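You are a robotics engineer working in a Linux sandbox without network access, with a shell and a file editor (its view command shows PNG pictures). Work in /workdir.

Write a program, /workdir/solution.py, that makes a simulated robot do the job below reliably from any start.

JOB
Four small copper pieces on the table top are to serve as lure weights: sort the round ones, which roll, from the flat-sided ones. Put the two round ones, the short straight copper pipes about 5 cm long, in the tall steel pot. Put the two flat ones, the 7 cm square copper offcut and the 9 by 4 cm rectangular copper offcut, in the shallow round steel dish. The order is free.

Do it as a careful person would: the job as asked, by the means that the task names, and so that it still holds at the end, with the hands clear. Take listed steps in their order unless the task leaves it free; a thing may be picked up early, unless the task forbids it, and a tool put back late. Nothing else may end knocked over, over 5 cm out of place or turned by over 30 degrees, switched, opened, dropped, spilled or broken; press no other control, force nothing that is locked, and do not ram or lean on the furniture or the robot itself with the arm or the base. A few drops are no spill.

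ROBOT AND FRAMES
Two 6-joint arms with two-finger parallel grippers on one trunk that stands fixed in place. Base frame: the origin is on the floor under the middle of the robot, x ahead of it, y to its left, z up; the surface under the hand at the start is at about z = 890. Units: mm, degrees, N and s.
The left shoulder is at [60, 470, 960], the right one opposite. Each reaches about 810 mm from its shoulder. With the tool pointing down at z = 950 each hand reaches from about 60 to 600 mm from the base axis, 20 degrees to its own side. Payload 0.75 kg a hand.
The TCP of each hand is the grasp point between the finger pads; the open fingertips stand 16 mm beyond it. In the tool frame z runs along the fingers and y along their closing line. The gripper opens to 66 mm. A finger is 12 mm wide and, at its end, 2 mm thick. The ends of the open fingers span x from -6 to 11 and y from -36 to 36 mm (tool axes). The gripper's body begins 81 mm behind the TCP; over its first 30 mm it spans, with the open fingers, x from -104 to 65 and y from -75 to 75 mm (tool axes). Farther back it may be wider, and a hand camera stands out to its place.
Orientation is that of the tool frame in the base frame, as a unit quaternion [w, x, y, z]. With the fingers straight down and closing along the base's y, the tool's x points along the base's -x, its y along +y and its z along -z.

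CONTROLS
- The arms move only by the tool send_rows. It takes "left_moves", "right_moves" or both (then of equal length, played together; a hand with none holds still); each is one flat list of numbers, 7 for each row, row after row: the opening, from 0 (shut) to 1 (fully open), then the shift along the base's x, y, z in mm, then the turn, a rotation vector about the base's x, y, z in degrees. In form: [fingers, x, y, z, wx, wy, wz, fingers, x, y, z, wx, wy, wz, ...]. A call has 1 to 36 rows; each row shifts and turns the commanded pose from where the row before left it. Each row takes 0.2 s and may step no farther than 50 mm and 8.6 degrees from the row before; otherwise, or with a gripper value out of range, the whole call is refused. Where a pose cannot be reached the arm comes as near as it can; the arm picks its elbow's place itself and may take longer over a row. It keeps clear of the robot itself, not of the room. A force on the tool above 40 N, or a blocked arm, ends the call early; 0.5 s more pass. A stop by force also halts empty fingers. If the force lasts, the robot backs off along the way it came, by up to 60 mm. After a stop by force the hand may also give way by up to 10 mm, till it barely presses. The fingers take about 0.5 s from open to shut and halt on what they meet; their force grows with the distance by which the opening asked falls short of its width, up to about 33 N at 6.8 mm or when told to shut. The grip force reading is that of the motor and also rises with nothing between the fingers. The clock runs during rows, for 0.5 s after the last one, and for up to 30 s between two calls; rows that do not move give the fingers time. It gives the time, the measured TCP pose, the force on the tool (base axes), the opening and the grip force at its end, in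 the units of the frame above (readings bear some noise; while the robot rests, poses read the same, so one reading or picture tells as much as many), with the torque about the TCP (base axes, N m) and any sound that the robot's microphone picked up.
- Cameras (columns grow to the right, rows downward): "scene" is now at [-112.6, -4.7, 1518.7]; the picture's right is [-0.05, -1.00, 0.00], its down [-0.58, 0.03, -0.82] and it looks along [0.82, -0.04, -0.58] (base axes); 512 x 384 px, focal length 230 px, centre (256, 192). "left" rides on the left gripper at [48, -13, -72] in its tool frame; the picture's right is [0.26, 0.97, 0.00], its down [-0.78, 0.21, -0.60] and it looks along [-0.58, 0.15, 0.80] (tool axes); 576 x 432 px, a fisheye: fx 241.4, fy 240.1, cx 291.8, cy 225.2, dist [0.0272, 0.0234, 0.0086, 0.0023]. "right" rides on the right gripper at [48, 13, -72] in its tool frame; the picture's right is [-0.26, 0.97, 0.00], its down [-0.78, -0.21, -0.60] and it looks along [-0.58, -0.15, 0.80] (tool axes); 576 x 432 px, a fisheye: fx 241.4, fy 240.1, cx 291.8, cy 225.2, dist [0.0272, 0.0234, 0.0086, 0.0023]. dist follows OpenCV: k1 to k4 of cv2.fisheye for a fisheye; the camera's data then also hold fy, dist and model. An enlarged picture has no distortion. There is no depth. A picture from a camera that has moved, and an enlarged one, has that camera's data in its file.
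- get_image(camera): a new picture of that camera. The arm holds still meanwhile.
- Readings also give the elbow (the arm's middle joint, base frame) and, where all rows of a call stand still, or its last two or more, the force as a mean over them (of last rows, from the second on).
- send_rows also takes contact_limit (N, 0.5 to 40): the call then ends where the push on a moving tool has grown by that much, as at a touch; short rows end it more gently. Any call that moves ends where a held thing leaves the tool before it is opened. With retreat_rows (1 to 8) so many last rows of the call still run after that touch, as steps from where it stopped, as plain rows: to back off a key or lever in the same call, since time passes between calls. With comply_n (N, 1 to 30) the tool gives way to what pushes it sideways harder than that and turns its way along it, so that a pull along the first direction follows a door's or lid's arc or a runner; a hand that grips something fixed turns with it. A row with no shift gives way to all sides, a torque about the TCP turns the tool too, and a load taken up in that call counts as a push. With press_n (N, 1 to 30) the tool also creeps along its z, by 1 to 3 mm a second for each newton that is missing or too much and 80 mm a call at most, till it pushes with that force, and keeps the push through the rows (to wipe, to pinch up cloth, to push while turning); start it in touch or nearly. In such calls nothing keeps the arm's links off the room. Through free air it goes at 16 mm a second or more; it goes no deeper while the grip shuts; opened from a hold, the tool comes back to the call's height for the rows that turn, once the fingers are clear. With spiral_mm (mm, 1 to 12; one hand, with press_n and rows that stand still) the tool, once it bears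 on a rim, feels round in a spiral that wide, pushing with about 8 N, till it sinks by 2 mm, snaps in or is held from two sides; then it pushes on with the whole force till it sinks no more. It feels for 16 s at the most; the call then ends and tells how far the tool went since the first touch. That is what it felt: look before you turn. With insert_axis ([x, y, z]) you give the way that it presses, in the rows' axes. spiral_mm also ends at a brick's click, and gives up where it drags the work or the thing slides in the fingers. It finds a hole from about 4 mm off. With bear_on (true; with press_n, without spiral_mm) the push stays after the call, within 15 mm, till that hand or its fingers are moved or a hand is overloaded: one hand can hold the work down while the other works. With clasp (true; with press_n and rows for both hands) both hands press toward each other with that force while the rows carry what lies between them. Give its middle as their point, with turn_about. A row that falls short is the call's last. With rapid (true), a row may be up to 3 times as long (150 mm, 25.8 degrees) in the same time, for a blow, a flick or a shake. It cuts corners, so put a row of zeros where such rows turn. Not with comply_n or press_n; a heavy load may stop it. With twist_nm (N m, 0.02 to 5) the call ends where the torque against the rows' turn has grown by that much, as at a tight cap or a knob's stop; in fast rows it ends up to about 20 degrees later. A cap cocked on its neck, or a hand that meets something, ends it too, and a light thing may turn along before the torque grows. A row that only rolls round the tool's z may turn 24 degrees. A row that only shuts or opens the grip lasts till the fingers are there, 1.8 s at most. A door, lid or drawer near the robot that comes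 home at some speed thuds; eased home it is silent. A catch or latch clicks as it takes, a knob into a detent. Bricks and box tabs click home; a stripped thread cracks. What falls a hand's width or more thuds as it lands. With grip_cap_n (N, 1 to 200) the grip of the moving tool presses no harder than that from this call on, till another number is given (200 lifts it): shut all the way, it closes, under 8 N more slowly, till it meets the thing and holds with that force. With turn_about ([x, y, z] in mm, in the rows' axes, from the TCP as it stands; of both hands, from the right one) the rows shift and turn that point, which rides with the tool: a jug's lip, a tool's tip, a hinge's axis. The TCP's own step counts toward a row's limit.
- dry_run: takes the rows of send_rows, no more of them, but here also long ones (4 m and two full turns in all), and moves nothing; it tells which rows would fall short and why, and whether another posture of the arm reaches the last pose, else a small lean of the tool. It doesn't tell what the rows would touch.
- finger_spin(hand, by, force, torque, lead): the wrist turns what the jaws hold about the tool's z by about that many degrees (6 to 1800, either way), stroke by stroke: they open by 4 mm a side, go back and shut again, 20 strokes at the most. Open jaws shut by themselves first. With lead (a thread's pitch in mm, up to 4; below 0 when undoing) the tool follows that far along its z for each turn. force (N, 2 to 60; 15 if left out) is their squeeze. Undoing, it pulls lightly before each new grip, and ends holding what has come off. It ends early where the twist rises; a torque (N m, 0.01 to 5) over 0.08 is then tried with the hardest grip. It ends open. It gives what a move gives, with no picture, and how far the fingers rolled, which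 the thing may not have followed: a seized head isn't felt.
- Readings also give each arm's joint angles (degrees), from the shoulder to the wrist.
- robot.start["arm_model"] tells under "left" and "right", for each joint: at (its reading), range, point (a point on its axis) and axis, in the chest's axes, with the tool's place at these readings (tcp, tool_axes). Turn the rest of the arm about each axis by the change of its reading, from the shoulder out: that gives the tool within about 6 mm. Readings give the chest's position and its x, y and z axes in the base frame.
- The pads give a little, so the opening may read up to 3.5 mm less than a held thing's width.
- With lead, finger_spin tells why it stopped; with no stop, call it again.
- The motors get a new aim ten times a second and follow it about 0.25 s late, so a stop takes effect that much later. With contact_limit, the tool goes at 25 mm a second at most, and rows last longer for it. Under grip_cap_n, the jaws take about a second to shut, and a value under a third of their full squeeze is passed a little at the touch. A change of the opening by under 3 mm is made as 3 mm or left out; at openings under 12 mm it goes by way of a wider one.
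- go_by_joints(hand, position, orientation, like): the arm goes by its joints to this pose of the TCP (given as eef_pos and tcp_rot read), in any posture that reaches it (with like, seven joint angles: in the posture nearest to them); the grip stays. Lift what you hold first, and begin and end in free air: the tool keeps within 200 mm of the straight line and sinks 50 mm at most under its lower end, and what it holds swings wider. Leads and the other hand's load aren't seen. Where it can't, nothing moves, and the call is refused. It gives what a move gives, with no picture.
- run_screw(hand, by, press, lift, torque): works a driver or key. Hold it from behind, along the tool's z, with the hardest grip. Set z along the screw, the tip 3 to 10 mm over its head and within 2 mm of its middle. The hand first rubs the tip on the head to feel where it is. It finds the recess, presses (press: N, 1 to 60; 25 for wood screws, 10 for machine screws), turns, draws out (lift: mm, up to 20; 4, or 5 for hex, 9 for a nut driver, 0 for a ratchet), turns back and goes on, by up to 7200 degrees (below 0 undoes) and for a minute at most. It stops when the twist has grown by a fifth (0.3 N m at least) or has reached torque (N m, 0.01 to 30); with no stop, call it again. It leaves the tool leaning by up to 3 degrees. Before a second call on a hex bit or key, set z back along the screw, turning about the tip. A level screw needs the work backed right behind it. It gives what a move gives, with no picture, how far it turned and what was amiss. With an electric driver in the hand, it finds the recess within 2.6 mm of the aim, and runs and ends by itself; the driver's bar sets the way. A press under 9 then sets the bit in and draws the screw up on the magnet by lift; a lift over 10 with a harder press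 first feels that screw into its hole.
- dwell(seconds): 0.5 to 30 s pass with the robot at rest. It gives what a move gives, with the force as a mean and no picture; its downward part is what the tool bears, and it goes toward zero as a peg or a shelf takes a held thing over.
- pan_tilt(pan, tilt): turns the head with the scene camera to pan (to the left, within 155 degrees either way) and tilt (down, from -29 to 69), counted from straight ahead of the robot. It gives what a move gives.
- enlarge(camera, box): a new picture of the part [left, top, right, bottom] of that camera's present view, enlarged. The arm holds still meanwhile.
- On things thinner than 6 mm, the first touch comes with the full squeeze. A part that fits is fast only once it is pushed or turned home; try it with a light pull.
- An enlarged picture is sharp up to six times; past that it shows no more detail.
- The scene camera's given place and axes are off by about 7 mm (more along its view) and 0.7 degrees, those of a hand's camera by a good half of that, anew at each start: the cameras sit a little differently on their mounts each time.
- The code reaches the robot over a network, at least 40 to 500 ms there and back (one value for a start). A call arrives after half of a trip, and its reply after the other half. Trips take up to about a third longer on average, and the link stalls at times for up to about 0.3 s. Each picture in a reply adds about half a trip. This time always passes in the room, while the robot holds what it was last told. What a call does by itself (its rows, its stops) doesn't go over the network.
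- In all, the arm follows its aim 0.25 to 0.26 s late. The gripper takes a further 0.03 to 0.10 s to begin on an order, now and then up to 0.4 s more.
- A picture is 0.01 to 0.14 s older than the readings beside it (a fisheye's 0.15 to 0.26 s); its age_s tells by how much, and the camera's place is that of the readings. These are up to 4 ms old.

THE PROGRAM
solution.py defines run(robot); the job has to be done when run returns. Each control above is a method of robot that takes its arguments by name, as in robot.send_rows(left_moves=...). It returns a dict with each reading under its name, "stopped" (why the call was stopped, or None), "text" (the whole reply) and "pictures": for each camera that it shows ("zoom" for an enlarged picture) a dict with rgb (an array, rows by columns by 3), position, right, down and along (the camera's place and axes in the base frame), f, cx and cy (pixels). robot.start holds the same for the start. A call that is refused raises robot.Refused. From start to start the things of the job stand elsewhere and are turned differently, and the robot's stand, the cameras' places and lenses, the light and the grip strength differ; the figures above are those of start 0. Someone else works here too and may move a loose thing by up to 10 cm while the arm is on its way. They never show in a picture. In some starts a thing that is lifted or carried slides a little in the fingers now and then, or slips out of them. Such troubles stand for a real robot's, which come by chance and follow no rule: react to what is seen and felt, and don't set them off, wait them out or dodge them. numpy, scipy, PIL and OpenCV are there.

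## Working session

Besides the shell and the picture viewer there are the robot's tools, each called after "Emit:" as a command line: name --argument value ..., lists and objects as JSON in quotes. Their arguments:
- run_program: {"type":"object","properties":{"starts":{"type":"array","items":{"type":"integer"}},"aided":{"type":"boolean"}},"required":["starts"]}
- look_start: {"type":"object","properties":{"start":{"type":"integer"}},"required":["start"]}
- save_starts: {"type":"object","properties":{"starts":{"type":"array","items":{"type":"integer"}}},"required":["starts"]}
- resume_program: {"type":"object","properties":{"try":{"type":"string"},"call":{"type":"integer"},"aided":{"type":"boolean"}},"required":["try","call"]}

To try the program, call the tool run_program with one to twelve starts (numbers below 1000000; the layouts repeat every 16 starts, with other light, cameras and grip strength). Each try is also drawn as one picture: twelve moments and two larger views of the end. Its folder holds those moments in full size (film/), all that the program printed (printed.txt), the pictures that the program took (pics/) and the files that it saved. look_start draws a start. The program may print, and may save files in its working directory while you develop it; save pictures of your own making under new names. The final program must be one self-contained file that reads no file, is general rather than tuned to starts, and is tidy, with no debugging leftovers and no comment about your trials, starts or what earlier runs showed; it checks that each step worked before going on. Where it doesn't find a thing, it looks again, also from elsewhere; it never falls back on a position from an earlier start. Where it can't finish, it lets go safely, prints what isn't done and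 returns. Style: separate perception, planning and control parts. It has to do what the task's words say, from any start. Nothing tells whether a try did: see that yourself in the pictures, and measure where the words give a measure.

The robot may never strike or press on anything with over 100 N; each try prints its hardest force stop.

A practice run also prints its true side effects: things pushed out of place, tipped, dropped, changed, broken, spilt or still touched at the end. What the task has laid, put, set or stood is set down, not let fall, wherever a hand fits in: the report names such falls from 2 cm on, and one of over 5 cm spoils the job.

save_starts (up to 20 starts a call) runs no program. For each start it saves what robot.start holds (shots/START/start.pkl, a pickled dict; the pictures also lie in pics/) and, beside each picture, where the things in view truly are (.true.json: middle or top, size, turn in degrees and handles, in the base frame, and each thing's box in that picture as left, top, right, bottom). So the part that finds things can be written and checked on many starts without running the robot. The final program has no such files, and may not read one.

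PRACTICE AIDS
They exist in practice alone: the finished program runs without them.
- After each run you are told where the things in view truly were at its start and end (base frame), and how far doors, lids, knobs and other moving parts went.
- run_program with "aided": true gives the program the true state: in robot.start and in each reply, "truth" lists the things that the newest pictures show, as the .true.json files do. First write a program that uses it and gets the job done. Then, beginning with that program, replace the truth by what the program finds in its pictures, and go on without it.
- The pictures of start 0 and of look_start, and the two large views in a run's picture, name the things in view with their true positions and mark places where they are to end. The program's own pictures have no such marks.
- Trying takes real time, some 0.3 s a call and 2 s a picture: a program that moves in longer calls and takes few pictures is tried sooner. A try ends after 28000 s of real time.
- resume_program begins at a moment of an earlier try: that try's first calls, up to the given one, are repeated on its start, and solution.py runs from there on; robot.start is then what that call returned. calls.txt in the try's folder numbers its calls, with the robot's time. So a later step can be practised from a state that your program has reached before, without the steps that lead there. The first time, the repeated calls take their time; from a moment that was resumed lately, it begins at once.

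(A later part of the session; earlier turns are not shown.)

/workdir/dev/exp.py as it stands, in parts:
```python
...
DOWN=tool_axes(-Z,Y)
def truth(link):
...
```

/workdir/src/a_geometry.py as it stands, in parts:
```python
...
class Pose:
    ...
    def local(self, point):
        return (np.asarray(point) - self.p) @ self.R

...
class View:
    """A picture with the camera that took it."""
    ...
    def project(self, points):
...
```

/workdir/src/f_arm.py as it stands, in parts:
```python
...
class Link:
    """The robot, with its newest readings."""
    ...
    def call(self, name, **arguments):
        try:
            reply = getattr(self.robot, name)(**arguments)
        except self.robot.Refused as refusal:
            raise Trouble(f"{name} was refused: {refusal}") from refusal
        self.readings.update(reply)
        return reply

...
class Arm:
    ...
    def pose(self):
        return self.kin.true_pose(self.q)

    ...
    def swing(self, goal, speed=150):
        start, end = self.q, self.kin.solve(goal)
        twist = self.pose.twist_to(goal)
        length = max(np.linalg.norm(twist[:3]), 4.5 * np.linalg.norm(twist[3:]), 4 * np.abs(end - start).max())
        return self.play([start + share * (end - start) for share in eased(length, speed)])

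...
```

```bash
cd /workdir; cat dev/exp.py; cat dev/reg.py; cat dev/lib.py; cat solution.py
```

```text
import glob, pickle, sys
for f in sorted(glob.glob('/workdir/src/[a-z]_*.py')): exec(compile(open(f).read(),f,'exec'))
np.set_printoptions(precision=1,suppress=True,linewidth=170)
DOWN=tool_axes(-Z,Y)
def truth(link):
    T={}
    for t in link.readings['truth']:
        if 'size' not in t or 'centre' not in t: continue
        n=t['name']
        if n=='copper offcut': n='sq' if t['size'][0]==70 else 'rect'
        if n=='short copper pipe': n='p45' if t['size'][2]==45 else 'p46'
        T[n]=t
    return T
class Rig:
    def __init__(s,robot):
        s.link=Link(robot); s.arms={h:Arm(s.link,h) for h in('left','right')}; s.fix=None
        s.link.call('pan_tilt',pan=0,tilt=48)
        for h in s.arms: s.park(h)
        s.survey()
    def park(s,h):
        a=s.arms[h]; sg=1 if h=='left' else -1
        if a.pose.p[2]<1040: a.line(a.pose.shifted([0,0,1050-a.pose.p[2]]))
        a.swing(Pose(np.array([300,sg*400,1130.]),DOWN))
    def zoom(s,P,half=130):
        c=s.wide; u=c.project(P); w=max(half*c.focal[0]/np.linalg.norm(P-c.pose.p),512/12)
        return s.link.enlarged('scene',[u[0]-w,u[1]-w*.75,u[0]+w,u[1]+w*.75])
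    def survey(s):
        s.wide=s.link.picture('scene'); s.T=truth(s.link)
        b=s.T['firebrick']; s.brick=Pose(np.array([*b['centre'][:2],922.]),spin(b['yaw']))
        z=s.zoom(s.brick.p)
        if s.fix is None:
            import reg
            c=reg.Cam(dict(position=z.pose.p,right=z.pose.R[:,0],down=z.pose.R[:,1],along=z.pose.R[:,2],f=z.focal[0],cx=z.centre[0]-.5,cy=z.centre[1]-.5,rgb=z.rgb))
            r=reg.fit_scene(c,s.brick.p,np.radians(b['yaw']))[0]; s.fix=Pose(r.pos,r.R)
        s.ref=z.placed(s.fix)
    def covered(s,G):
        m=np.zeros(G.shape[:-1],bool)
        for n in('sq','rect'):
            if n in s.T:
                t=s.T[n]; l=Pose(np.array(t['centre']),spin(t['yaw'])).local(G); m|=(np.abs(l[...,:2])<np.array(t['size'][:2])/2+3).all(-1)
        return m
    def fixup(s,h,tag=''):
        a=s.arms[h]; v=a.view()
        if not a.calibrated:
            m=locate_mount([v,a.first_view],a.mount,a.width); print('mount',m.p-a.mount.p); a.mount=m; v=v.placed(a.pose@m)
        r=locate_camera(v,s.ref,s.brick,s.covered,not a.calibrated)
        if r is None: print('no fix',tag); return
        a.calibrated=True
        tool=r[0]@a.mount.inverse(); A=np.eye(6); A[:3,3:]=np.radians(np.cross(np.eye(3),tool.p-r[0].p)).T
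        noise=A@np.linalg.inv(r[1])@A.T; before=a.pose
        ok=a.kin.learn(a.q,tool,noise)
        print('fix',tag,'surprise',tool.at(TIP)-before.at(TIP),before.twist_to(tool)[3:],'sd',np.sqrt(np.diag(noise))[:3],'chi %.0f'%a.kin.chi,'left',tool.at(TIP)-a.pose.at(TIP))
        return tool
    def say(s,h,tag,goal=None):
        a=s.arms[h]; print(tag,'tip',a.pose.at(TIP),*(['miss',a.pose.at(TIP)-goal.at(TIP)] if goal else []),'F',a.reading('contact_force'),'w',a.width,a.reading('grasp_force'),'q',a.q.round())
    def calibrate(s,h):
        a=s.arms[h]; out=unit(level(s.brick.p-a.kin.shoulder))
        for lean,az,up in((15,0,110),(30,35,70),(10,-35,70)):
            d=spin(az)@out; R=tool_axes(leaning(d,lean),np.cross(Z,d)); p=s.brick.p+Z*up-out*20
            while a.kin.slack(a.kin.solve(Pose(p,R)))<2 and np.linalg.norm(p-s.brick.p)<250: p=p-out*5
            g=Pose(p,R); a.swing(g); s.say(h,'cal',g); s.fixup(h)
def resumed(robot,n):
    st=pickle.load(open(f'/workdir/shots/{n%16}/start.pkl','rb'))
    if 'arm_model' not in robot.start or not robot.start.get('pictures',{}).get('left'):
        r=robot.dwell(seconds=.5); s=dict(r); s['arm_model']=st['arm_model']
        s['pictures']={h:robot.get_image(camera=h)['pictures'][h] for h in('left','right')}
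        robot.start=s
def corners(t):
    a,b=np.array(t['size'][:2])/2
    return Pose(np.array([*t['centre'][:2],922.5]),spin(t['yaw'])).at([[a,b,0],[-a,b,0],[-a,-b,0],[a,-b,0]])
def best_flip(a,point,local,z,y):
    c=[Pose.placing(local,point,tool_axes(z,s*y)) for s in(1,-1)]
    return min(c,key=lambda g:abs(a.kin.solve(g)[5]))
def drag(r,h,name,goal,press=12,lean=0,gap=0):
    a=r.arms[h]; t=r.T[name]; c=np.array([*t['centre'][:2],923.]); out=unit(level(c-a.kin.shoulder)); p=c+X*6
    g=best_flip(a,p,TIP,leaning(out,lean),np.cross(Z,out))
    print('slack',a.kin.slack(a.kin.solve(g.shifted(Z*40))))
    a.swing(g.shifted(Z*40)); r.fixup(h); a.gap=gap; a.line(g.shifted(Z*8)); a.settle(g.shifted(Z*8))
    g2=g.shifted(-Z*press); a.line(g2,speed=25,free=False); r.say(h,'pressed',g); r.zoom(c,60)
    d=level(goal-c); g3=g2.shifted(d)
    a.play(a.line_path(g2,g3,25),free=False); r.say(h,'dragged',g.shifted(d)); r.zoom(c,60); print(truth(r.link).get(name),goal)
    cur=a.pose; a.play(a.line_path(cur.shifted(-Z*press),cur.shifted(Z*40),50)); r.say(h,'up')
    a.gap=66; r.park(h); r.survey(); print(r.T[name])
def scoop(r,name,th=30,az=0):
    h='right'; a=r.arms[h]; t=r.T[name]; C=corners(t); c=C.mean(0); d=heading(az+0.); edge=r.brick.p[0]-57
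    l=Pose(c,spin(t['yaw'])).R.T@d; reach=min(t['size'][0]/2/max(abs(l[0]),1e-6),t['size'][1]/2/max(abs(l[1]),1e-6))
    near=c-d*reach; s=min((edge-near[0])/d[0]-4,20); L=((C-near)@d).max()
    tip=near+d*s; tip[2]=922-s*np.tan(np.radians(th-6))-4
    z=leaning(d,90-th); cands=[]
    for sg in(1,-1):
        R=tool_axes(z,sg*Z); cands.append(Pose.placing(TIP-sg*Y*33,tip,R))
    g=min(cands,key=lambda g:abs(a.kin.solve(g)[5])); print('s',s,'L',L,'q',a.kin.solve(g))
    pre=g.shifted(-d*(s+15))
    a.swing(pre.shifted(Z*60)); r.fixup(h); a.line(pre,speed=50); r.fixup(h); a.settle(pre); r.say(h,'pre',pre)
    a.line(g,speed=30); r.fixup(h); a.settle(g); r.say(h,'in',g); r.zoom(c,70)
    up=max(L*np.sin(np.radians(th))-24,0); g2=g.shifted(Z*up-d*6)
    path=a.line_path(g,g2,1e-9+max(up,6)/1.2); a.play(path,gaps=np.linspace(60,0,len(path))); a.grip(0); r.say(h,'shut',g2); r.zoom(c,70); a.view(); print(truth(r.link).get(name))
    a.line(g2.shifted(Z*50),speed=60); r.say(h,'lift'); r.zoom(c,70); a.view(); T=truth(r.link).get(name); print(T)
    print('in hand',a.pose.local(np.array(T['centre'])))
    depth=s/np.cos(np.radians(th)); sg=np.sign(g.R[2,1])
    side=np.cross(Z,d); xs=np.sign(g.R[:,0]@side)
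    held=np.stack([TIP[0]+xs*((C-near)@side),0*C[:,0],16-depth+(C-near)@d],-1); print('guess',held.mean(0))
    return held,sg
def lay(r,name,held,sg,th=65,az=30):
    h='right'; a=r.arms[h]; dish=np.array([*r.T['steel parts dish']['centre'][:2],894.]); d=heading(az+0.)
    R=tool_axes(leaning(d,90-th),sg*Z); far=held[:,2].max(); mid=held.mean(0)
    foot=np.array([mid[0],0,far]); g=Pose.placing(foot,dish+d*(far-mid[2])+Z*2,R); print('q',a.kin.solve(g))
    a.line(a.pose.shifted(Z*30)); a.swing(g.shifted(Z*70)); a.settle(g.shifted(Z*70),3); r.zoom(dish,90); a.view()
    a.line(g,speed=50); r.say(h,'down',g); r.zoom(dish,90); a.view(); print(truth(r.link).get(name))
    length=far-held[:,2].min()
    low=TIP-sg*Y*20; end=Pose.placing(low,g.at(foot)-d*(far-16+22)+Z*8,R)
    path=a.line_path(g,end,25); a.play(path,gaps=np.minimum(np.linspace(6,70,len(path)),40)); r.say(h,'laid',end); r.zoom(dish,90); a.view(); print(truth(r.link).get(name))
    a.line(end.shifted(-R[:,2]*70),speed=50); r.zoom(dish,90); print(truth(r.link).get(name)); a.gap=66; r.park(h); r.survey()
from lib import *
from scipy.optimize import least_squares
import copy
def moved(c,v,pivot):
    n=copy.copy(c); R=rot(v[3:]); n.R=R@c.R; n.pos=pivot+R@(c.pos-pivot)+v[:3]; return n
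def sample(img,uv):
    uv=np.asarray(uv,np.float32); sh=uv.shape[:-1]
    u=uv.reshape(-1,sh[-1],2) if uv.ndim>2 else uv[None]
    o=cv2.remap(img,u[...,0].copy(),u[...,1].copy(),cv2.INTER_LINEAR,borderMode=cv2.BORDER_CONSTANT)
    return o.reshape(sh+img.shape[2:])
def brick_edges(B,yaw,cam):
    ex=np.array([np.cos(yaw),np.sin(yaw),0]); ey=np.array([-ex[1],ex[0],0])
    P=[];N=[]
    for n,t,d,l in((ex,ey,114.5,57),(-ex,ey,114.5,57),(ey,ex,57,114.5),(-ey,ex,57,114.5)):
        s=np.arange(-l+6,l-5,3.)
        vis=(cam.pos-(B+n*d))@n>20
        P.append(B+n*d+s[:,None]*t-[0,0,31 if vis else 1]); N.append(np.tile(n,(len(s),1)))
    return np.vstack(P),np.vstack(N)
def fit_scene(cam,B,yaw):
    g=cv2.GaussianBlur(np.log(cam.rgb.astype(np.float32)[...,:2].mean(-1)+15),(0,0),1.)
    # coarse shift
    P,N=brick_edges(B,yaw,cam); u=cam.project(P); n=cam.project(P+N)-u
    t=cam.project(P+np.cross(N,[0,0,1]))-u; nn=np.stack([t[:,1],-t[:,0]],-1); nn/=np.linalg.norm(nn,axis=1,keepdims=True); nn*=np.sign((nn*n).sum(1))[:,None]
    S=np.stack(np.meshgrid(np.arange(-45,46,2),np.arange(-45,46,2)),-1).reshape(-1,1,2)
    sc=np.clip(sample(g,u+S-4*nn)-sample(g,u+S+4*nn),-.5,.5).mean(1); sh=S[sc.argmax(),0]
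    d=np.linalg.norm(B-cam.pos); v=np.r_[-cam.R[:,:2]@sh*d/cam.f,0,0,0]
    for w in (10,5,3):
        c=moved(cam,v,B); u=c.project(P); o=np.arange(-w,w+.01,.25)
        pr=sample(g,u[:,None]+(o[None,:,None]-1)*nn[:,None])-sample(g,u[:,None]+(o[None,:,None]+1)*nn[:,None])
        k=pr.argmax(1); ok=pr.max(1)>.15; tg=u+o[k,None]*nn
        f=lambda v:np.r_[((moved(cam,v,B).project(P)-tg)*nn).sum(1)[ok],v[3:]/.7*2]
        r=least_squares(f,v,loss='cauchy',f_scale=.7); v=r.x
    return moved(cam,v,B),v,np.median(np.abs(r.fun)),ok.mean()
RES=.5
def grid(B,yaw,m=0,res=RES):
    ex=np.array([np.cos(yaw),np.sin(yaw),0]); ey=np.array([-ex[1],ex[0],0])
    a=np.arange(-114.5-m,114.5+m+.01,res); b=np.arange(-57-m,57+m+.01,res)
    return B+a[None,:,None]*ex+b[:,None,None]*ey
def band(im,s1,s2):
    g=np.log(im.astype(np.float32)[...,1]+10)
    a=cv2.GaussianBlur(g,(0,0),s1); d=a-cv2.GaussianBlur(g,(0,0),s2)
    return d/np.sqrt(cv2.GaussianBlur(d*d,(0,0),s2*1.5)+.008**2)
def register(cam,pivot,ref,B,yaw,dbg=False):
    v=np.zeros(6)
    for res,half,srch,s1,s2,fs in((1.,20,26,1.2,5,3),(1.,14,10,.8,3,1.5),(.5,20,6,1,4,.7)):
        m=srch*res; G=grid(B,yaw,m,res); c=moved(cam,v,pivot)
        A=band(sample(ref.rgb,ref.project(G)),s1,s2); im=sample(c.rgb,c.project(G)); H=band(im,s1,s2)
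        P=[];Q=[];W=[]
        for i in np.linspace(srch+half+2,G.shape[0]-srch-half-3,7).astype(int):
            for j in np.linspace(srch+half+2,G.shape[1]-srch-half-3,14).astype(int):
                r=cv2.matchTemplate(H[i-half-srch:i+half+srch+1,j-half-srch:j+half+srch+1],A[i-half:i+half+1,j-half:j+half+1],cv2.TM_CCOEFF_NORMED)
                a,b=np.unravel_index(r.argmax(),r.shape)
                if r[a,b]<.3 or min(a,b)==0 or max(a,b)==2*srch: continue
                da=.5*(r[a-1,b]-r[a+1,b])/(r[a-1,b]-2*r[a,b]+r[a+1,b]); db=.5*(r[a,b-1]-r[a,b+1])/(r[a,b-1]-2*r[a,b]+r[a,b+1])
                P.append(G[i,j]); Q.append(G[i,j]+(G[1,0]-G[0,0])*(a+da-srch)+(G[0,1]-G[0,0])*(b+db-srch)); W.append(r[a,b])
        if len(P)<6: return None
        P=np.array(P); uv=c.project(np.array(Q)); W=np.array(W)
        f=lambda v:np.r_[((moved(cam,v,pivot).project(P)-uv)*W[:,None]).ravel(),v[:3]/15,v[3:]/5]
        for s in (fs*4,fs): v=least_squares(f,v,loss='cauchy',f_scale=s).x
        e=np.linalg.norm(moved(cam,v,pivot).project(P)-uv,axis=1)
        if dbg: print('   ',len(P),(e<1.5*fs).sum(),np.median(W).round(2),v)
    return v,(e<1).sum(),len(e),np.median(e)
if __name__=='__main__':
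    import sys,glob
    np.set_printoptions(precision=2)
    allr=[]
    for s in (0,5,10):
        D=pickle.load(open(f'../runs/005_start{s}/D.pkl','rb')); B=D[0]['B']; yaw=-np.pi/2
        z=load(sorted(glob.glob(f'../runs/005_start{s}/pics/*zoom.png'))[0][:-4])
        ref,v,e,ok=fit_scene(z,B,yaw); print('scene',v,e,ok)
        for d in D:
            p,R=d['p']; r=register(d['cam'],p,ref,B,yaw)
            if r is None: print(None); continue
            print(d['h'][0],d['q'].round(0),'dp',r[0][:3],'rot(tool)',r[0][3:]@R,r[1:3],round(r[3],2))
            allr.append(dict(s=s,h=d['h'],q=d['q'],p=p,R=R,v=r[0],n=r[1]))
    pickle.dump(allr,open('allr.pkl','wb'))
import numpy as np, cv2, json, pickle
from scipy.spatial.transform import Rotation as Rot
np.set_printoptions(precision=1,suppress=True,linewidth=160)
def unit(v): v=np.asarray(v,float); return v/np.linalg.norm(v)
def quatR(q): return Rot.from_quat([q[1],q[2],q[3],q[0]]).as_matrix()
def Rquat(R): q=Rot.from_matrix(R).as_quat(); return [float(q[3]),float(q[0]),float(q[1]),float(q[2])]
def rv(R): return np.degrees(Rot.from_matrix(R).as_rotvec())
def rot(v): return Rot.from_rotvec(np.radians(np.asarray(v,float))).as_matrix()
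def frame(z,y):
    z=unit(z); y=np.asarray(y,float); y=unit(y-z*(y@z)); return np.column_stack([np.cross(y,z),y,z])
DOWN=frame([0,0,-1],[0,1,0])
class Cam:
    def __init__(s,p):
        s.pos=np.array(p['position'],float)
        R=np.column_stack([p['right'],p['down'],p['along']]); u,_,vt=np.linalg.svd(R); s.R=u@vt
        s.f=p['f']; s.fy=p.get('fy',p['f']); s.cx=p['cx']; s.cy=p['cy']; s.dist=np.array(p['dist']) if 'dist' in p else None
        s.rgb=p.get('rgb')
    def project(s,P):
        c=(np.asarray(P,float)-s.pos)@s.R
        if s.dist is None: x=c[...,0]/c[...,2]; y=c[...,1]/c[...,2]
        else:
            r=np.hypot(c[...,0],c[...,1])+1e-9; t=np.arctan2(r,c[...,2]); k=s.dist; t2=t*t
            d=t*(1+t2*(k[0]+t2*(k[1]+t2*(k[2]+t2*k[3])))); x=c[...,0]*d/r; y=c[...,1]*d/r
        return np.stack([s.f*x+s.cx,s.fy*y+s.cy],-1)
    def ray(s,uv):
        uv=np.asarray(uv,float); x=(uv[...,0]-s.cx)/s.f; y=(uv[...,1]-s.cy)/s.fy
        if s.dist is None: c=np.stack([x,y,np.ones_like(x)],-1)
        else:
            d=np.hypot(x,y)+1e-9; t=d.copy(); k=s.dist
            for _ in range(12):
                t2=t*t; t=t-(t*(1+t2*(k[0]+t2*(k[1]+t2*(k[2]+t2*k[3]))))-d)/(1+t2*(3*k[0]+t2*(5*k[1]+t2*(7*k[2]+t2*9*k[3]))))
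            c=np.stack([x/d*np.sin(t),y/d*np.sin(t),np.cos(t)],-1)
        c=c@s.R.T; return c/np.linalg.norm(c,axis=-1,keepdims=True)
    def onz(s,uv,z):
        r=s.ray(uv); return s.pos+r*((z-s.pos[2])/r[...,2])[...,None]
def load(path):
    p=json.load(open(path+'.json')); p['rgb']=cv2.imread(path+'.png')[...,::-1].copy(); return Cam(p)
class Bot:
    def __init__(s,robot): s.r=robot; s.last=robot.start; s.grip={'left':1.,'right':1.}; s.log=[]
    def pose(s,h): return np.array(s.last[h+'_eef_pos']),quatR(s.last[h+'_tcp_rot'])
    def call(s,name,**k):
        r=getattr(s.r,name)(**k)
        if 'left_eef_pos' in r: s.last=r
        s.log.append((name,k,{a:b for a,b in r.items() if a!='pictures'}))
        return r
    def shift(s,h,d,w=(0,0,0),grip=None,step=35,astep=7,hold=0,**k):
        d=np.asarray(d,float); w=np.asarray(w,float)
        if grip is not None: s.grip[h]=grip
        n=max(1,int(np.ceil(max(np.linalg.norm(d)/step,np.linalg.norm(w)/astep))))
        rows=[[s.grip[h],*(d/n),*(w/n)]]*n+[[s.grip[h],0,0,0,0,0,0]]*hold
        for i in range(0,len(rows),36):
            r=s.call('send_rows',**{h+'_moves':[float(v) for row in rows[i:i+36] for v in row]},**k)
            if r['stopped']: print('STOP',r['stopped']); break
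        return r
    def go(s,h,p,R,it=1,**k):
        for _ in range(it):
            p0,R0=s.pose(h); r=s.shift(h,np.asarray(p)-p0,rv(R@R0.T),**k)
        return r
    def show(s,h,tag='',p=None,R=None):
        p0,R0=s.pose(h); L=s.last
        print(tag,'t',L['time_s'],'pos',p0,*(['err',p0-p,rv(R0@R.T)] if p is not None else []),'F',L[h+'_contact_force'],'w',L[h+'_gripper_width'],L[h+'_grasp_force'],'q',L[h+'_joint angles'])
    def zoom(s,P,half):
        c=s.scene; u=c.project(P); d=np.linalg.norm(np.asarray(P)-c.pos); w=max(half*c.f/d,512/12)
        return Cam(s.call('enlarge',camera='scene',box=[float(u[0]-w),float(u[1]-w*.75),float(u[0]+w),float(u[1]+w*.75)])['pictures']['zoom'])
    def head(s,pan,tilt):
        s.call('pan_tilt',pan=pan,tilt=tilt); s.scene=s.img('scene')
    def img(s,c): return Cam(s.call('get_image',camera=c)['pictures'][c])
    def save(s): pickle.dump(s.log,open('log.pkl','wb'))
class Kin:
    J=[0,1,3,4,5,6]
    def __init__(s,start,h):
        m=start['arm_model'][h]; C=np.array(start['chest axes']).T; o=np.array(start['chest position'])
        s.at=np.array(m['at'])[s.J]; s.range=np.array(m['range'])[s.J]
        s.pt=np.array(m['point'])[s.J]@C.T+o; s.ax=np.array([unit(a) for a in np.array(m['axis'])[s.J]@C.T])
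        s.tcp=C@np.array(m['tcp'])+o; R=C@np.array(m['tool_axes']).T; u,_,vt=np.linalg.svd(R); s.R=u@vt
    def fk(s,q,jac=False):
        R=np.eye(3); t=np.zeros(3); A=[];P=[]
        Rs=Rot.from_rotvec(s.ax*np.radians(np.asarray(q)-s.at)[:,None]).as_matrix()
        for a,p,r in zip(s.ax,s.pt,Rs):
            A.append(R@a);P.append(R@p+t); t=t+R@(p-r@p); R=R@r
        p=R@s.tcp+t; Rt=R@s.R
        if not jac: return p,Rt
        A=np.array(A);P=np.array(P)
        return p,Rt,np.vstack([np.cross(A,p-P).T*np.pi/180,A.T])
    def ik(s,p,R,q):
        q=np.array(q,float); W=np.array([1,1,1,3,3,3.])
        for _ in range(60):
            p0,R0,J=s.fk(q,True); e=np.r_[p-p0,rv(R@R0.T)]*W; J=J*W[:,None]
            if np.abs(e).max()<.01: break
            d=np.linalg.solve(J.T@J+.01*np.eye(6),J.T@e); q+=d*min(1,15/np.abs(d).max())
        return q,np.abs(e).max()
import sys; sys.path.insert(0,'/workdir/dev')
from exp import *
def run(robot):
    resumed(robot,5)
    r=Rig(robot); r.calibrate('right')
    edge=r.brick.p[0]-57
    drag(r,'right','rect',np.array([edge+12,r.T['rect']['centre'][1],923]))
    held,sg=scoop(r,'rect'); lay(r,'rect',held,sg)
    drag(r,'right','sq',np.array([edge+10,r.T['sq']['centre'][1]-30,923]),lean=20)
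    held,sg=scoop(r,'sq'); lay(r,'sq',held,sg)
```

```bash
cd /workdir; cat runs/008_start5/printed.txt | cut -c1-260; ls runs/008_start5 runs/008_start5/pics | head -80; cat dev/t6.py; cat dev/mont.py
```

```text
cal tip [ 312.4   24.  1004.8] miss [ -4.5   1.5 -10.7] F [-8.8, -20.5, -6.9] w 66.0 0.0 q [63. 31. 53.  0. 81.  0.]
mount [-1.6  1.1  4.5]
fix  surprise [0.7 2.9 1.5] [-0.1 -2.3  0.2] sd [0.9 0.5 0.4] chi 1 left [-0.2  0.  -0. ]
cal tip [316.1  25.5 975.6] miss [-0.1 -1.3 -0.5] F [11.6, 18.2, 3.1] w 66.0 0.1 q [ 54.  25.  73.  26.  62. -50.]
fix  surprise [-1. -0. -1.] [-0.3  0.3  0.3] sd [0.5 0.3 0.5] chi 1 left [ 0. -0.  0.]
cal tip [316.8  21.9 973.6] miss [ 1.1  0.2 -1.9] F [-8.4, -18.3, -5.6] w 66.0 0.1 q [64. 39. 45. -6. 90. 36.]
fix  surprise [0.4 0.5 0.6] [ 0.1 -0.2 -0. ] sd [0.4 0.3 0.2] chi 0 left [-0.  0.  0.]
slack 17.76717731237568
fix  surprise [ 0.2 -0.5 -0.8] [-0.2 -0.  -0.1] sd [0.6 0.3 0.4] chi 1 left [ 0.  -0.  -0.1]
pressed tip [338.6 -16.5 923. ] miss [0.6 0.5 0. ] F [6.1, 11.0, 21.4] w 0.0 23.0 q [58. 38. 56.  2. 85. -1.]
dragged tip [293.4 -17.5 923.6] miss [ 6.4 -0.5  0.6] F [11.6, 16.8, 7.3] w 0.0 22.8 q [62. 32. 67.  2. 80.  4.]
{'name': 'copper offcut', 'centre': [291.0, -17.0, 922.0], 'size': [90.0, 40.0, 1.0], 'yaw': 14.0, 'tilt': 0, 'foot_top_z': [922.0, 923.0]} [281. -17. 923.]
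up tip [288.1 -14.  966.2] F [-0.6, -1.5, -8.5] w 0.0 22.8 q [63. 30. 61.  2. 87.  3.]
{'name': 'copper offcut', 'centre': [291.0, -16.0, 922.0], 'size': [90.0, 40.0, 1.0], 'yaw': 14.0, 'tilt': 0, 'foot_top_z': [922.0, 923.0]}
s 20 L 94.8793589151586 q [ 84.9  29.1  90.6 -62.5  73.2  24. ]
fix  surprise [-1.6 -0.2 -1.4] [-0.1  0.3  0. ] sd [0.4 0.5 0.5] chi 2 left [-0.1 -0.  -0. ]
fix  surprise [-0.5  0.2  0.1] [-0.  -0.1  0. ] sd [0.5 0.5 0.5] chi 0 left [-0.2  0.   0. ]
pre tip [246.1 -15.8 936.7] miss [-0.1  0.2 -1. ] F [0.2, -14.0, 1.7] w 66.0 0.0 q [ 89.  29.  91. -61.  77.  26.]
fix  surprise [ 0.3 -0.2 -0.2] [-0.1 -0.   0. ] sd [0.3 0.2 0.2] chi 1 left [ 0.1 -0.  -0.1]
in tip [281.7 -16.7 937.1] miss [ 0.5 -0.7 -0.6] F [2.1, 18.3, -3.7] w 66.0 0.1 q [ 85.  29.  91. -63.  73.  24.]
shut tip [275.9 -15.3 963.6] miss [0.8 0.7 2.5] F [0.7, -1.0, -8.4] w 0.0 27.3 q [ 85.  27.  88. -61.  76.  21.]
{'name': 'copper offcut', 'centre': [302.0, -16.0, 948.0], 'size': [90.0, 40.0, 1.0], 'yaw': 15.0, 'tilt': 30, 'foot_top_z': [923.0, 972.0]}
lift tip [ 273.   -15.3 1012.5] F [1.1, 0.4, -8.7] w 0.0 27.6 q [ 86.  23.  85. -60.  79.  14.]
{'name': 'copper offcut', 'centre': [300.0, -16.0, 997.0], 'size': [90.0, 40.0, 1.0], 'yaw': 15.0, 'tilt': 30, 'foot_top_z': [973.0, 1022.0]}
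in hand [ 4.7  0.1 47.1]
guess [ 4.   0.  39.3]
q [ 45.9   2.  107.9  -7.6  47.  -68.3]
down tip [ 381.2 -170.6  967.4] miss [-0.5  0.3  6.3] F [1.4, 1.4, 11.6] w 0.0 28.7 q [ 46.   1. 108.  -8.  46. -68.]
{'name': 'copper offcut', 'centre': [394.0, -163.0, 940.0], 'size': [90.0, 40.0, 1.0], 'yaw': 56.0, 'tilt': 60, 'foot_top_z': [898.0, 983.0]}
laid tip [ 343.9 -195.6  913.6] miss [ 1.4 -2.   1.1] F [10.9, 10.5, 4.1] w 39.5 0.0 q [ 48.  -2. 122. -12.  37. -62.]
{'name': 'copper offcut', 'centre': [375.0, -170.0, 910.0], 'size': [90.0, 40.0, 1.0], 'yaw': 41.0, 'tilt': 6, 'foot_top_z': [905.0, 916.0]}
{'name': 'copper offcut', 'centre': [367.0, -171.0, 904.0], 'size': [90.0, 40.0, 1.0], 'yaw': 44.0, 'tilt': 0, 'foot_top_z': [904.0, 905.0]}
slack 8.752987031535035
fix  surprise [ 0.  -0.2  1.1] [ 0.1 -0.1 -0.1] sd [0.4 0.3 0.2] chi 1 left [-0.  -0.   0.1]
pressed tip [344.6  87.5 926.2] miss [1.6 2.5 3.2] F [7.5, 14.2, 18.6] w 0.0 23.4 q [62. 44. 48.  3. 67. -2.]
dragged tip [288.4  55.5 926.1] miss [3.4 0.5 3.1] F [10.2, 19.6, 5.1] w 0.0 23.1 q [66. 30. 72.  1. 57.  4.]
{'name': 'copper offcut', 'centre': [283.0, 58.0, 922.0], 'size': [70.0, 70.0, 1.0], 'yaw': -121.0, 'tilt': 0, 'foot_top_z': [922.0, 923.0]} [279.  55. 923.]
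up tip [285.5  57.6 972.1] F [-0.3, -1.8, -8.2] w 0.0 23.0 q [66. 28. 66.  1. 64.  3.]
{'name': 'copper offcut', 'centre': [283.0, 58.0, 922.0], 'size': [70.0, 70.0, 1.0], 'yaw': -121.0, 'tilt': 0, 'foot_top_z': [922.0, 923.0]}
s 20 L 88.85935704896241 q [ 85.6  43.   65.5 -59.9  78.9  14. ]
fix  surprise [-0.6  0.4 -0.1] [-0.   0.1  0.1] sd [0.4 0.7 0.5] chi 1 left [-0.1  0.   0. ]
fix  surprise [-0.1  0.5  0.8] [ 0.1 -0.1  0. ] sd [0.4 0.5 0.4] chi 2 left [-0.1  0.2  0.1]
pre tip [243.6  58.1 937.1] miss [-0.1  0.1 -0.6] F [-1.2, -12.8, 1.3] w 65.8 0.1 q [ 89.  43.  66. -59.  82.  15.]
fix  surprise [ 0.8 -0.  -0.7] [-0.1 -0.  -0.2] sd [0.3 0.4 0.3] chi 4 left [ 0.4  0.1 -0.2]
in tip [279.8  57.2 937.2] miss [ 1.2 -0.8 -0.5] F [-0.4, -5.7, 1.5] w 65.8 0.1 q [ 86.  43.  66. -60.  79.  14.]
shut tip [273.8  59.2 961.1] miss [1.2 1.2 3. ] F [0.7, -1.3, -7.3] w 0.0 27.6 q [ 86.  42.  63. -59.  81.  12.]
{'name': 'copper offcut', 'centre': [299.0, 59.0, 947.0], 'size': [70.0, 70.0, 1.0], 'yaw': -118.0, 'tilt': 30, 'foot_top_z': [923.0, 971.0]}
lift tip [ 272.3   58.3 1006.1] F [1.2, -0.5, -8.4] w 0.0 28.0 q [ 86.  39.  59. -58.  84.   5.]
{'name': 'copper offcut', 'centre': [298.0, 59.0, 992.0], 'size': [70.0, 70.0, 1.0], 'yaw': -118.0, 'tilt': 30, 'foot_top_z': [968.0, 1016.0]}
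in hand [ 3.4 -0.7 45.3]
guess [ 4.   0.  33.7]
q [ 46.7   1.4 109.7  -8.2  45.9 -67. ]
down tip [ 372.3 -170.5  956.2] miss [-2.2  1.4  0.6] F [1.5, 1.3, 6.1] w 0.0 27.5 q [ 47.   1. 110.  -8.  46. -67.]
{'name': 'copper offcut', 'centre': [383.0, -162.0, 927.0], 'size': [70.0, 70.0, 1.0], 'yaw': -73.0, 'tilt': 65, 'foot_top_z': [884.0, 970.0]}
laid tip [ 338.1 -192.2  918. ] miss [-0.2  0.6  5.5] F [11.4, 9.3, 0.5] w 40.2 0.1 q [ 49.  -3. 123. -12.  37. -61.]
{'name': 'copper offcut', 'centre': [383.0, -164.0, 905.0], 'size': [70.0, 70.0, 1.0], 'yaw': -105.0, 'tilt': 0, 'foot_top_z': [905.0, 905.0]}
{'name': 'copper offcut', 'centre': [383.0, -164.0, 905.0], 'size': [70.0, 70.0, 1.0], 'yaw': -105.0, 'tilt': 0, 'foot_top_z': [905.0, 905.0]}
runs/008_start5:
calls.txt
film
film.png
pics
printed.txt
solution.py

runs/008_start5/pics:
072_left.json
072_left.png
073_right.json
073_right.png
077_scene.json
077_scene.png
078_zoom.json
078_zoom.png
080_right.json
080_right.png
083_right.json
083_right.png
085_right.json
085_right.png
088_right.json
088_right.png
095_zoom.json
095_zoom.png
097_zoom.json
097_zoom.png
102_scene.json
102_scene.png
103_zoom.json
103_zoom.png
105_right.json
105_right.png
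108_right.json
108_right.png
115_right.json
115_right.png
119_zoom.json
119_zoom.png
123_zoom.json
123_zoom.png
124_right.json
124_right.png
126_zoom.json
126_zoom.png
127_right.json
127_right.png
130_zoom.json
130_zoom.png
131_right.json
131_right.png
134_zoom.json
134_zoom.png
135_right.json
135_right.png
137_zoom.json
137_zoom.png
138_right.json
138_right.png
140_zoom.json
140_zoom.png
144_scene.json
144_scene.png
145_zoom.json
145_zoom.png
147_right.json
147_right.png
156_zoom.json
156_zoom.png
158_zoom.json
158_zoom.png
163_scene.json
163_scene.png
164_zoom.json
164_zoom.png
166_right.json
166_right.png
168_right.json
from lib import *
def box(x,y,z,st=5):
    ax=[np.linspace(a,b,max(2,int(abs(b-a)/st)+1)) for a,b in (x,y,z)]
    P=np.stack(np.meshgrid(*ax,indexing='ij'),-1)
    m=np.ones(P.shape[:3],bool); m[1:-1,1:-1,1:-1]=False
    return P[m]
def hand(g,sg):
    P=[]
    for z in np.arange(16,-77,-3.):
        x=np.interp(-z,[-16,38,50,58,61,78],[10,19,27,27,17,17]),np.interp(-z,[-16,52,58,61,78],[-2,-30,-30,-24,-24])
        y=g/2+np.interp(-z,[-16,45,78],[2,25,27])
        for xx in np.linspace(*x,5):
            P+=[[xx,y,z],[xx,-y,z]]
    return np.vstack([P,box((-30,18),(-75,75),(-78,-105)),box((38,65),(sg*13-13,sg*13+13),(-68,-92)),box((15,40),(0,sg*14),(-80,-90)),box((-104,-58),(-25,25),(-98,-135),8)])
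def clear(P):
    r=np.hypot(P[...,0],P[...,1]); dz=np.maximum(P[...,2]-1005,0)
    return np.minimum(np.hypot(np.maximum(np.abs(r-66.5)-1.5,0),dz),P[...,2]-893).min(-1)
H=hand(22,1)
for D in (480,600,640,680,700,718):
  for side in (1,-1):
    best=None
    for beta in (0,45):
      best=None
      for al in np.arange(0,56,3.):
        z=np.array([np.sin(np.radians(al)),0,-np.cos(np.radians(al))]); R=frame(z,[0,side,0])
        s=np.sign(R[:,0]@[-1,0,0])
        f=R@np.array([s*np.cos(np.radians(beta)),0,np.sin(np.radians(beta))])
        g=R@np.array([4+s*(2 if beta else 0),0,8]); c=g+13*f*(beta>0)
        ends=np.array([c+22.5*f,c-22.5*f])
        low=ends[:,2].min()-7.5*np.sqrt(1-f[2]**2)
        W=H@R.T
        for x in np.arange(-45,46,3.):
            for zz in np.arange(905,1010,2.):
                p=np.array([x,0,zz]); w=p-200*z+[D,0,-960]
                if np.linalg.norm(w)>598: continue
                if zz+low<892: continue
                if best and zz+c[2]-900>=best[0]: break
                if clear(W+p)>=6 and (np.abs((ends+p)[:,0])<52).all():
                    best=(zz+c[2]-900,zz+low-892.5,al,x,zz); break
      print(D,'camera low' if side==1 else 'camera high','beta',beta,np.array(best))
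import sys,cv2,numpy as np
def mont(files,out,cols=3,w=None):
    ims=[cv2.imread(f) if isinstance(f,str) else f for f in files]
    if w: ims=[cv2.resize(i,(w,int(i.shape[0]*w/i.shape[1])),interpolation=cv2.INTER_AREA if w<i.shape[1] else cv2.INTER_CUBIC) for i in ims]
    H=max(i.shape[0] for i in ims);W=max(i.shape[1] for i in ims)
    rows=(len(ims)+cols-1)//cols
    M=np.zeros((rows*H,cols*W,3),np.uint8)
    for k,i in enumerate(ims):
        M[k//cols*H:k//cols*H+i.shape[0],k%cols*W:k%cols*W+i.shape[1]]=i
    cv2.imwrite(out,M)
if __name__=='__main__':
    mont(sys.argv[4:],sys.argv[1],int(sys.argv[2]),int(sys.argv[3]) or None)
```

View /workdir/runs/008_start5/film.png

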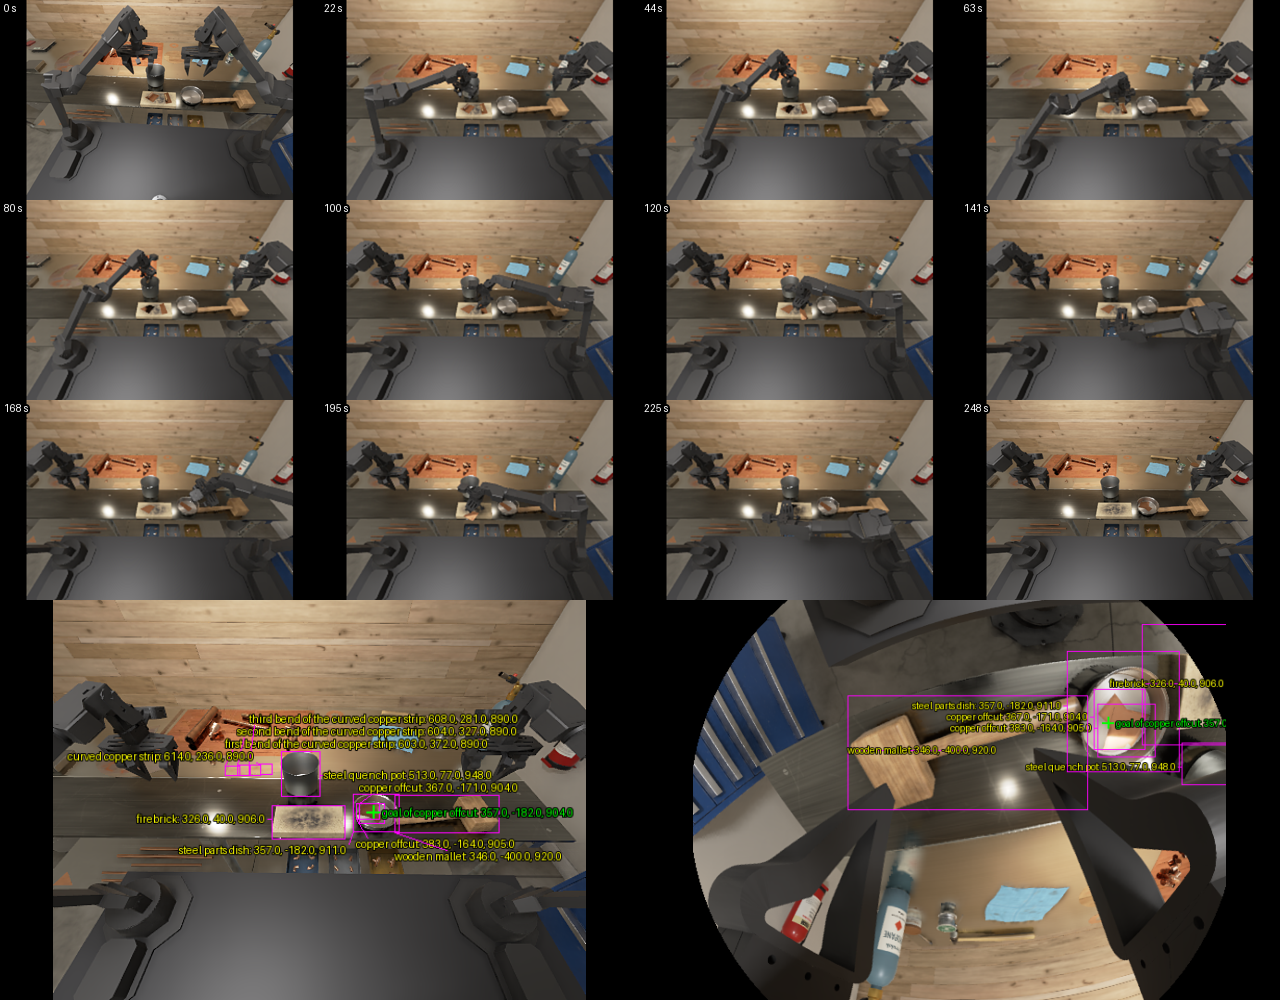

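```bash
cd /workdir; cat > solution.py <<'EOF'
import sys; sys.path.insert(0,'/workdir/dev')
from exp import *
def run(robot):
    link=Link(robot); arms={h:Arm(link,h) for h in('left','right')}
    link.call('pan_tilt',pan=0,tilt=48)
    for h,sg in(('left',1),('right',-1)): arms[h].swing(Pose(np.array([300,sg*400,1130.]),DOWN),speed=230)
    raw=lambda r,k:r['pictures'][k]
    r=link.call('get_image',camera='scene'); D={'wide':raw(r,'scene'),'truth':truth(link),'all':link.readings['truth']}
    c=View(D['wide'])
    for n,k,half in(('firebrick','brick',150),('steel parts dish','dish',130),('steel quench pot','pot',130)):
        P=np.array(D['truth'][n]['centre'],float); P[2]={'brick':922,'dish':915,'pot':960}[k]
        u=c.project(P); w=max(half*c.focal[0]/c.pose.local(P)[2],512/12)
        D[k]=raw(link.call('enlarge',camera='scene',box=[float(v) for v in(u[0]-w,u[1]-w*.75,u[0]+w,u[1]+w*.75)]),'zoom')
    D['mid']=raw(link.call('enlarge',camera='scene',box=[156,125,356,275]),'zoom')
    pickle.dump(D,open('D.pkl','wb'))
EOF
```

```text
(no output)
```

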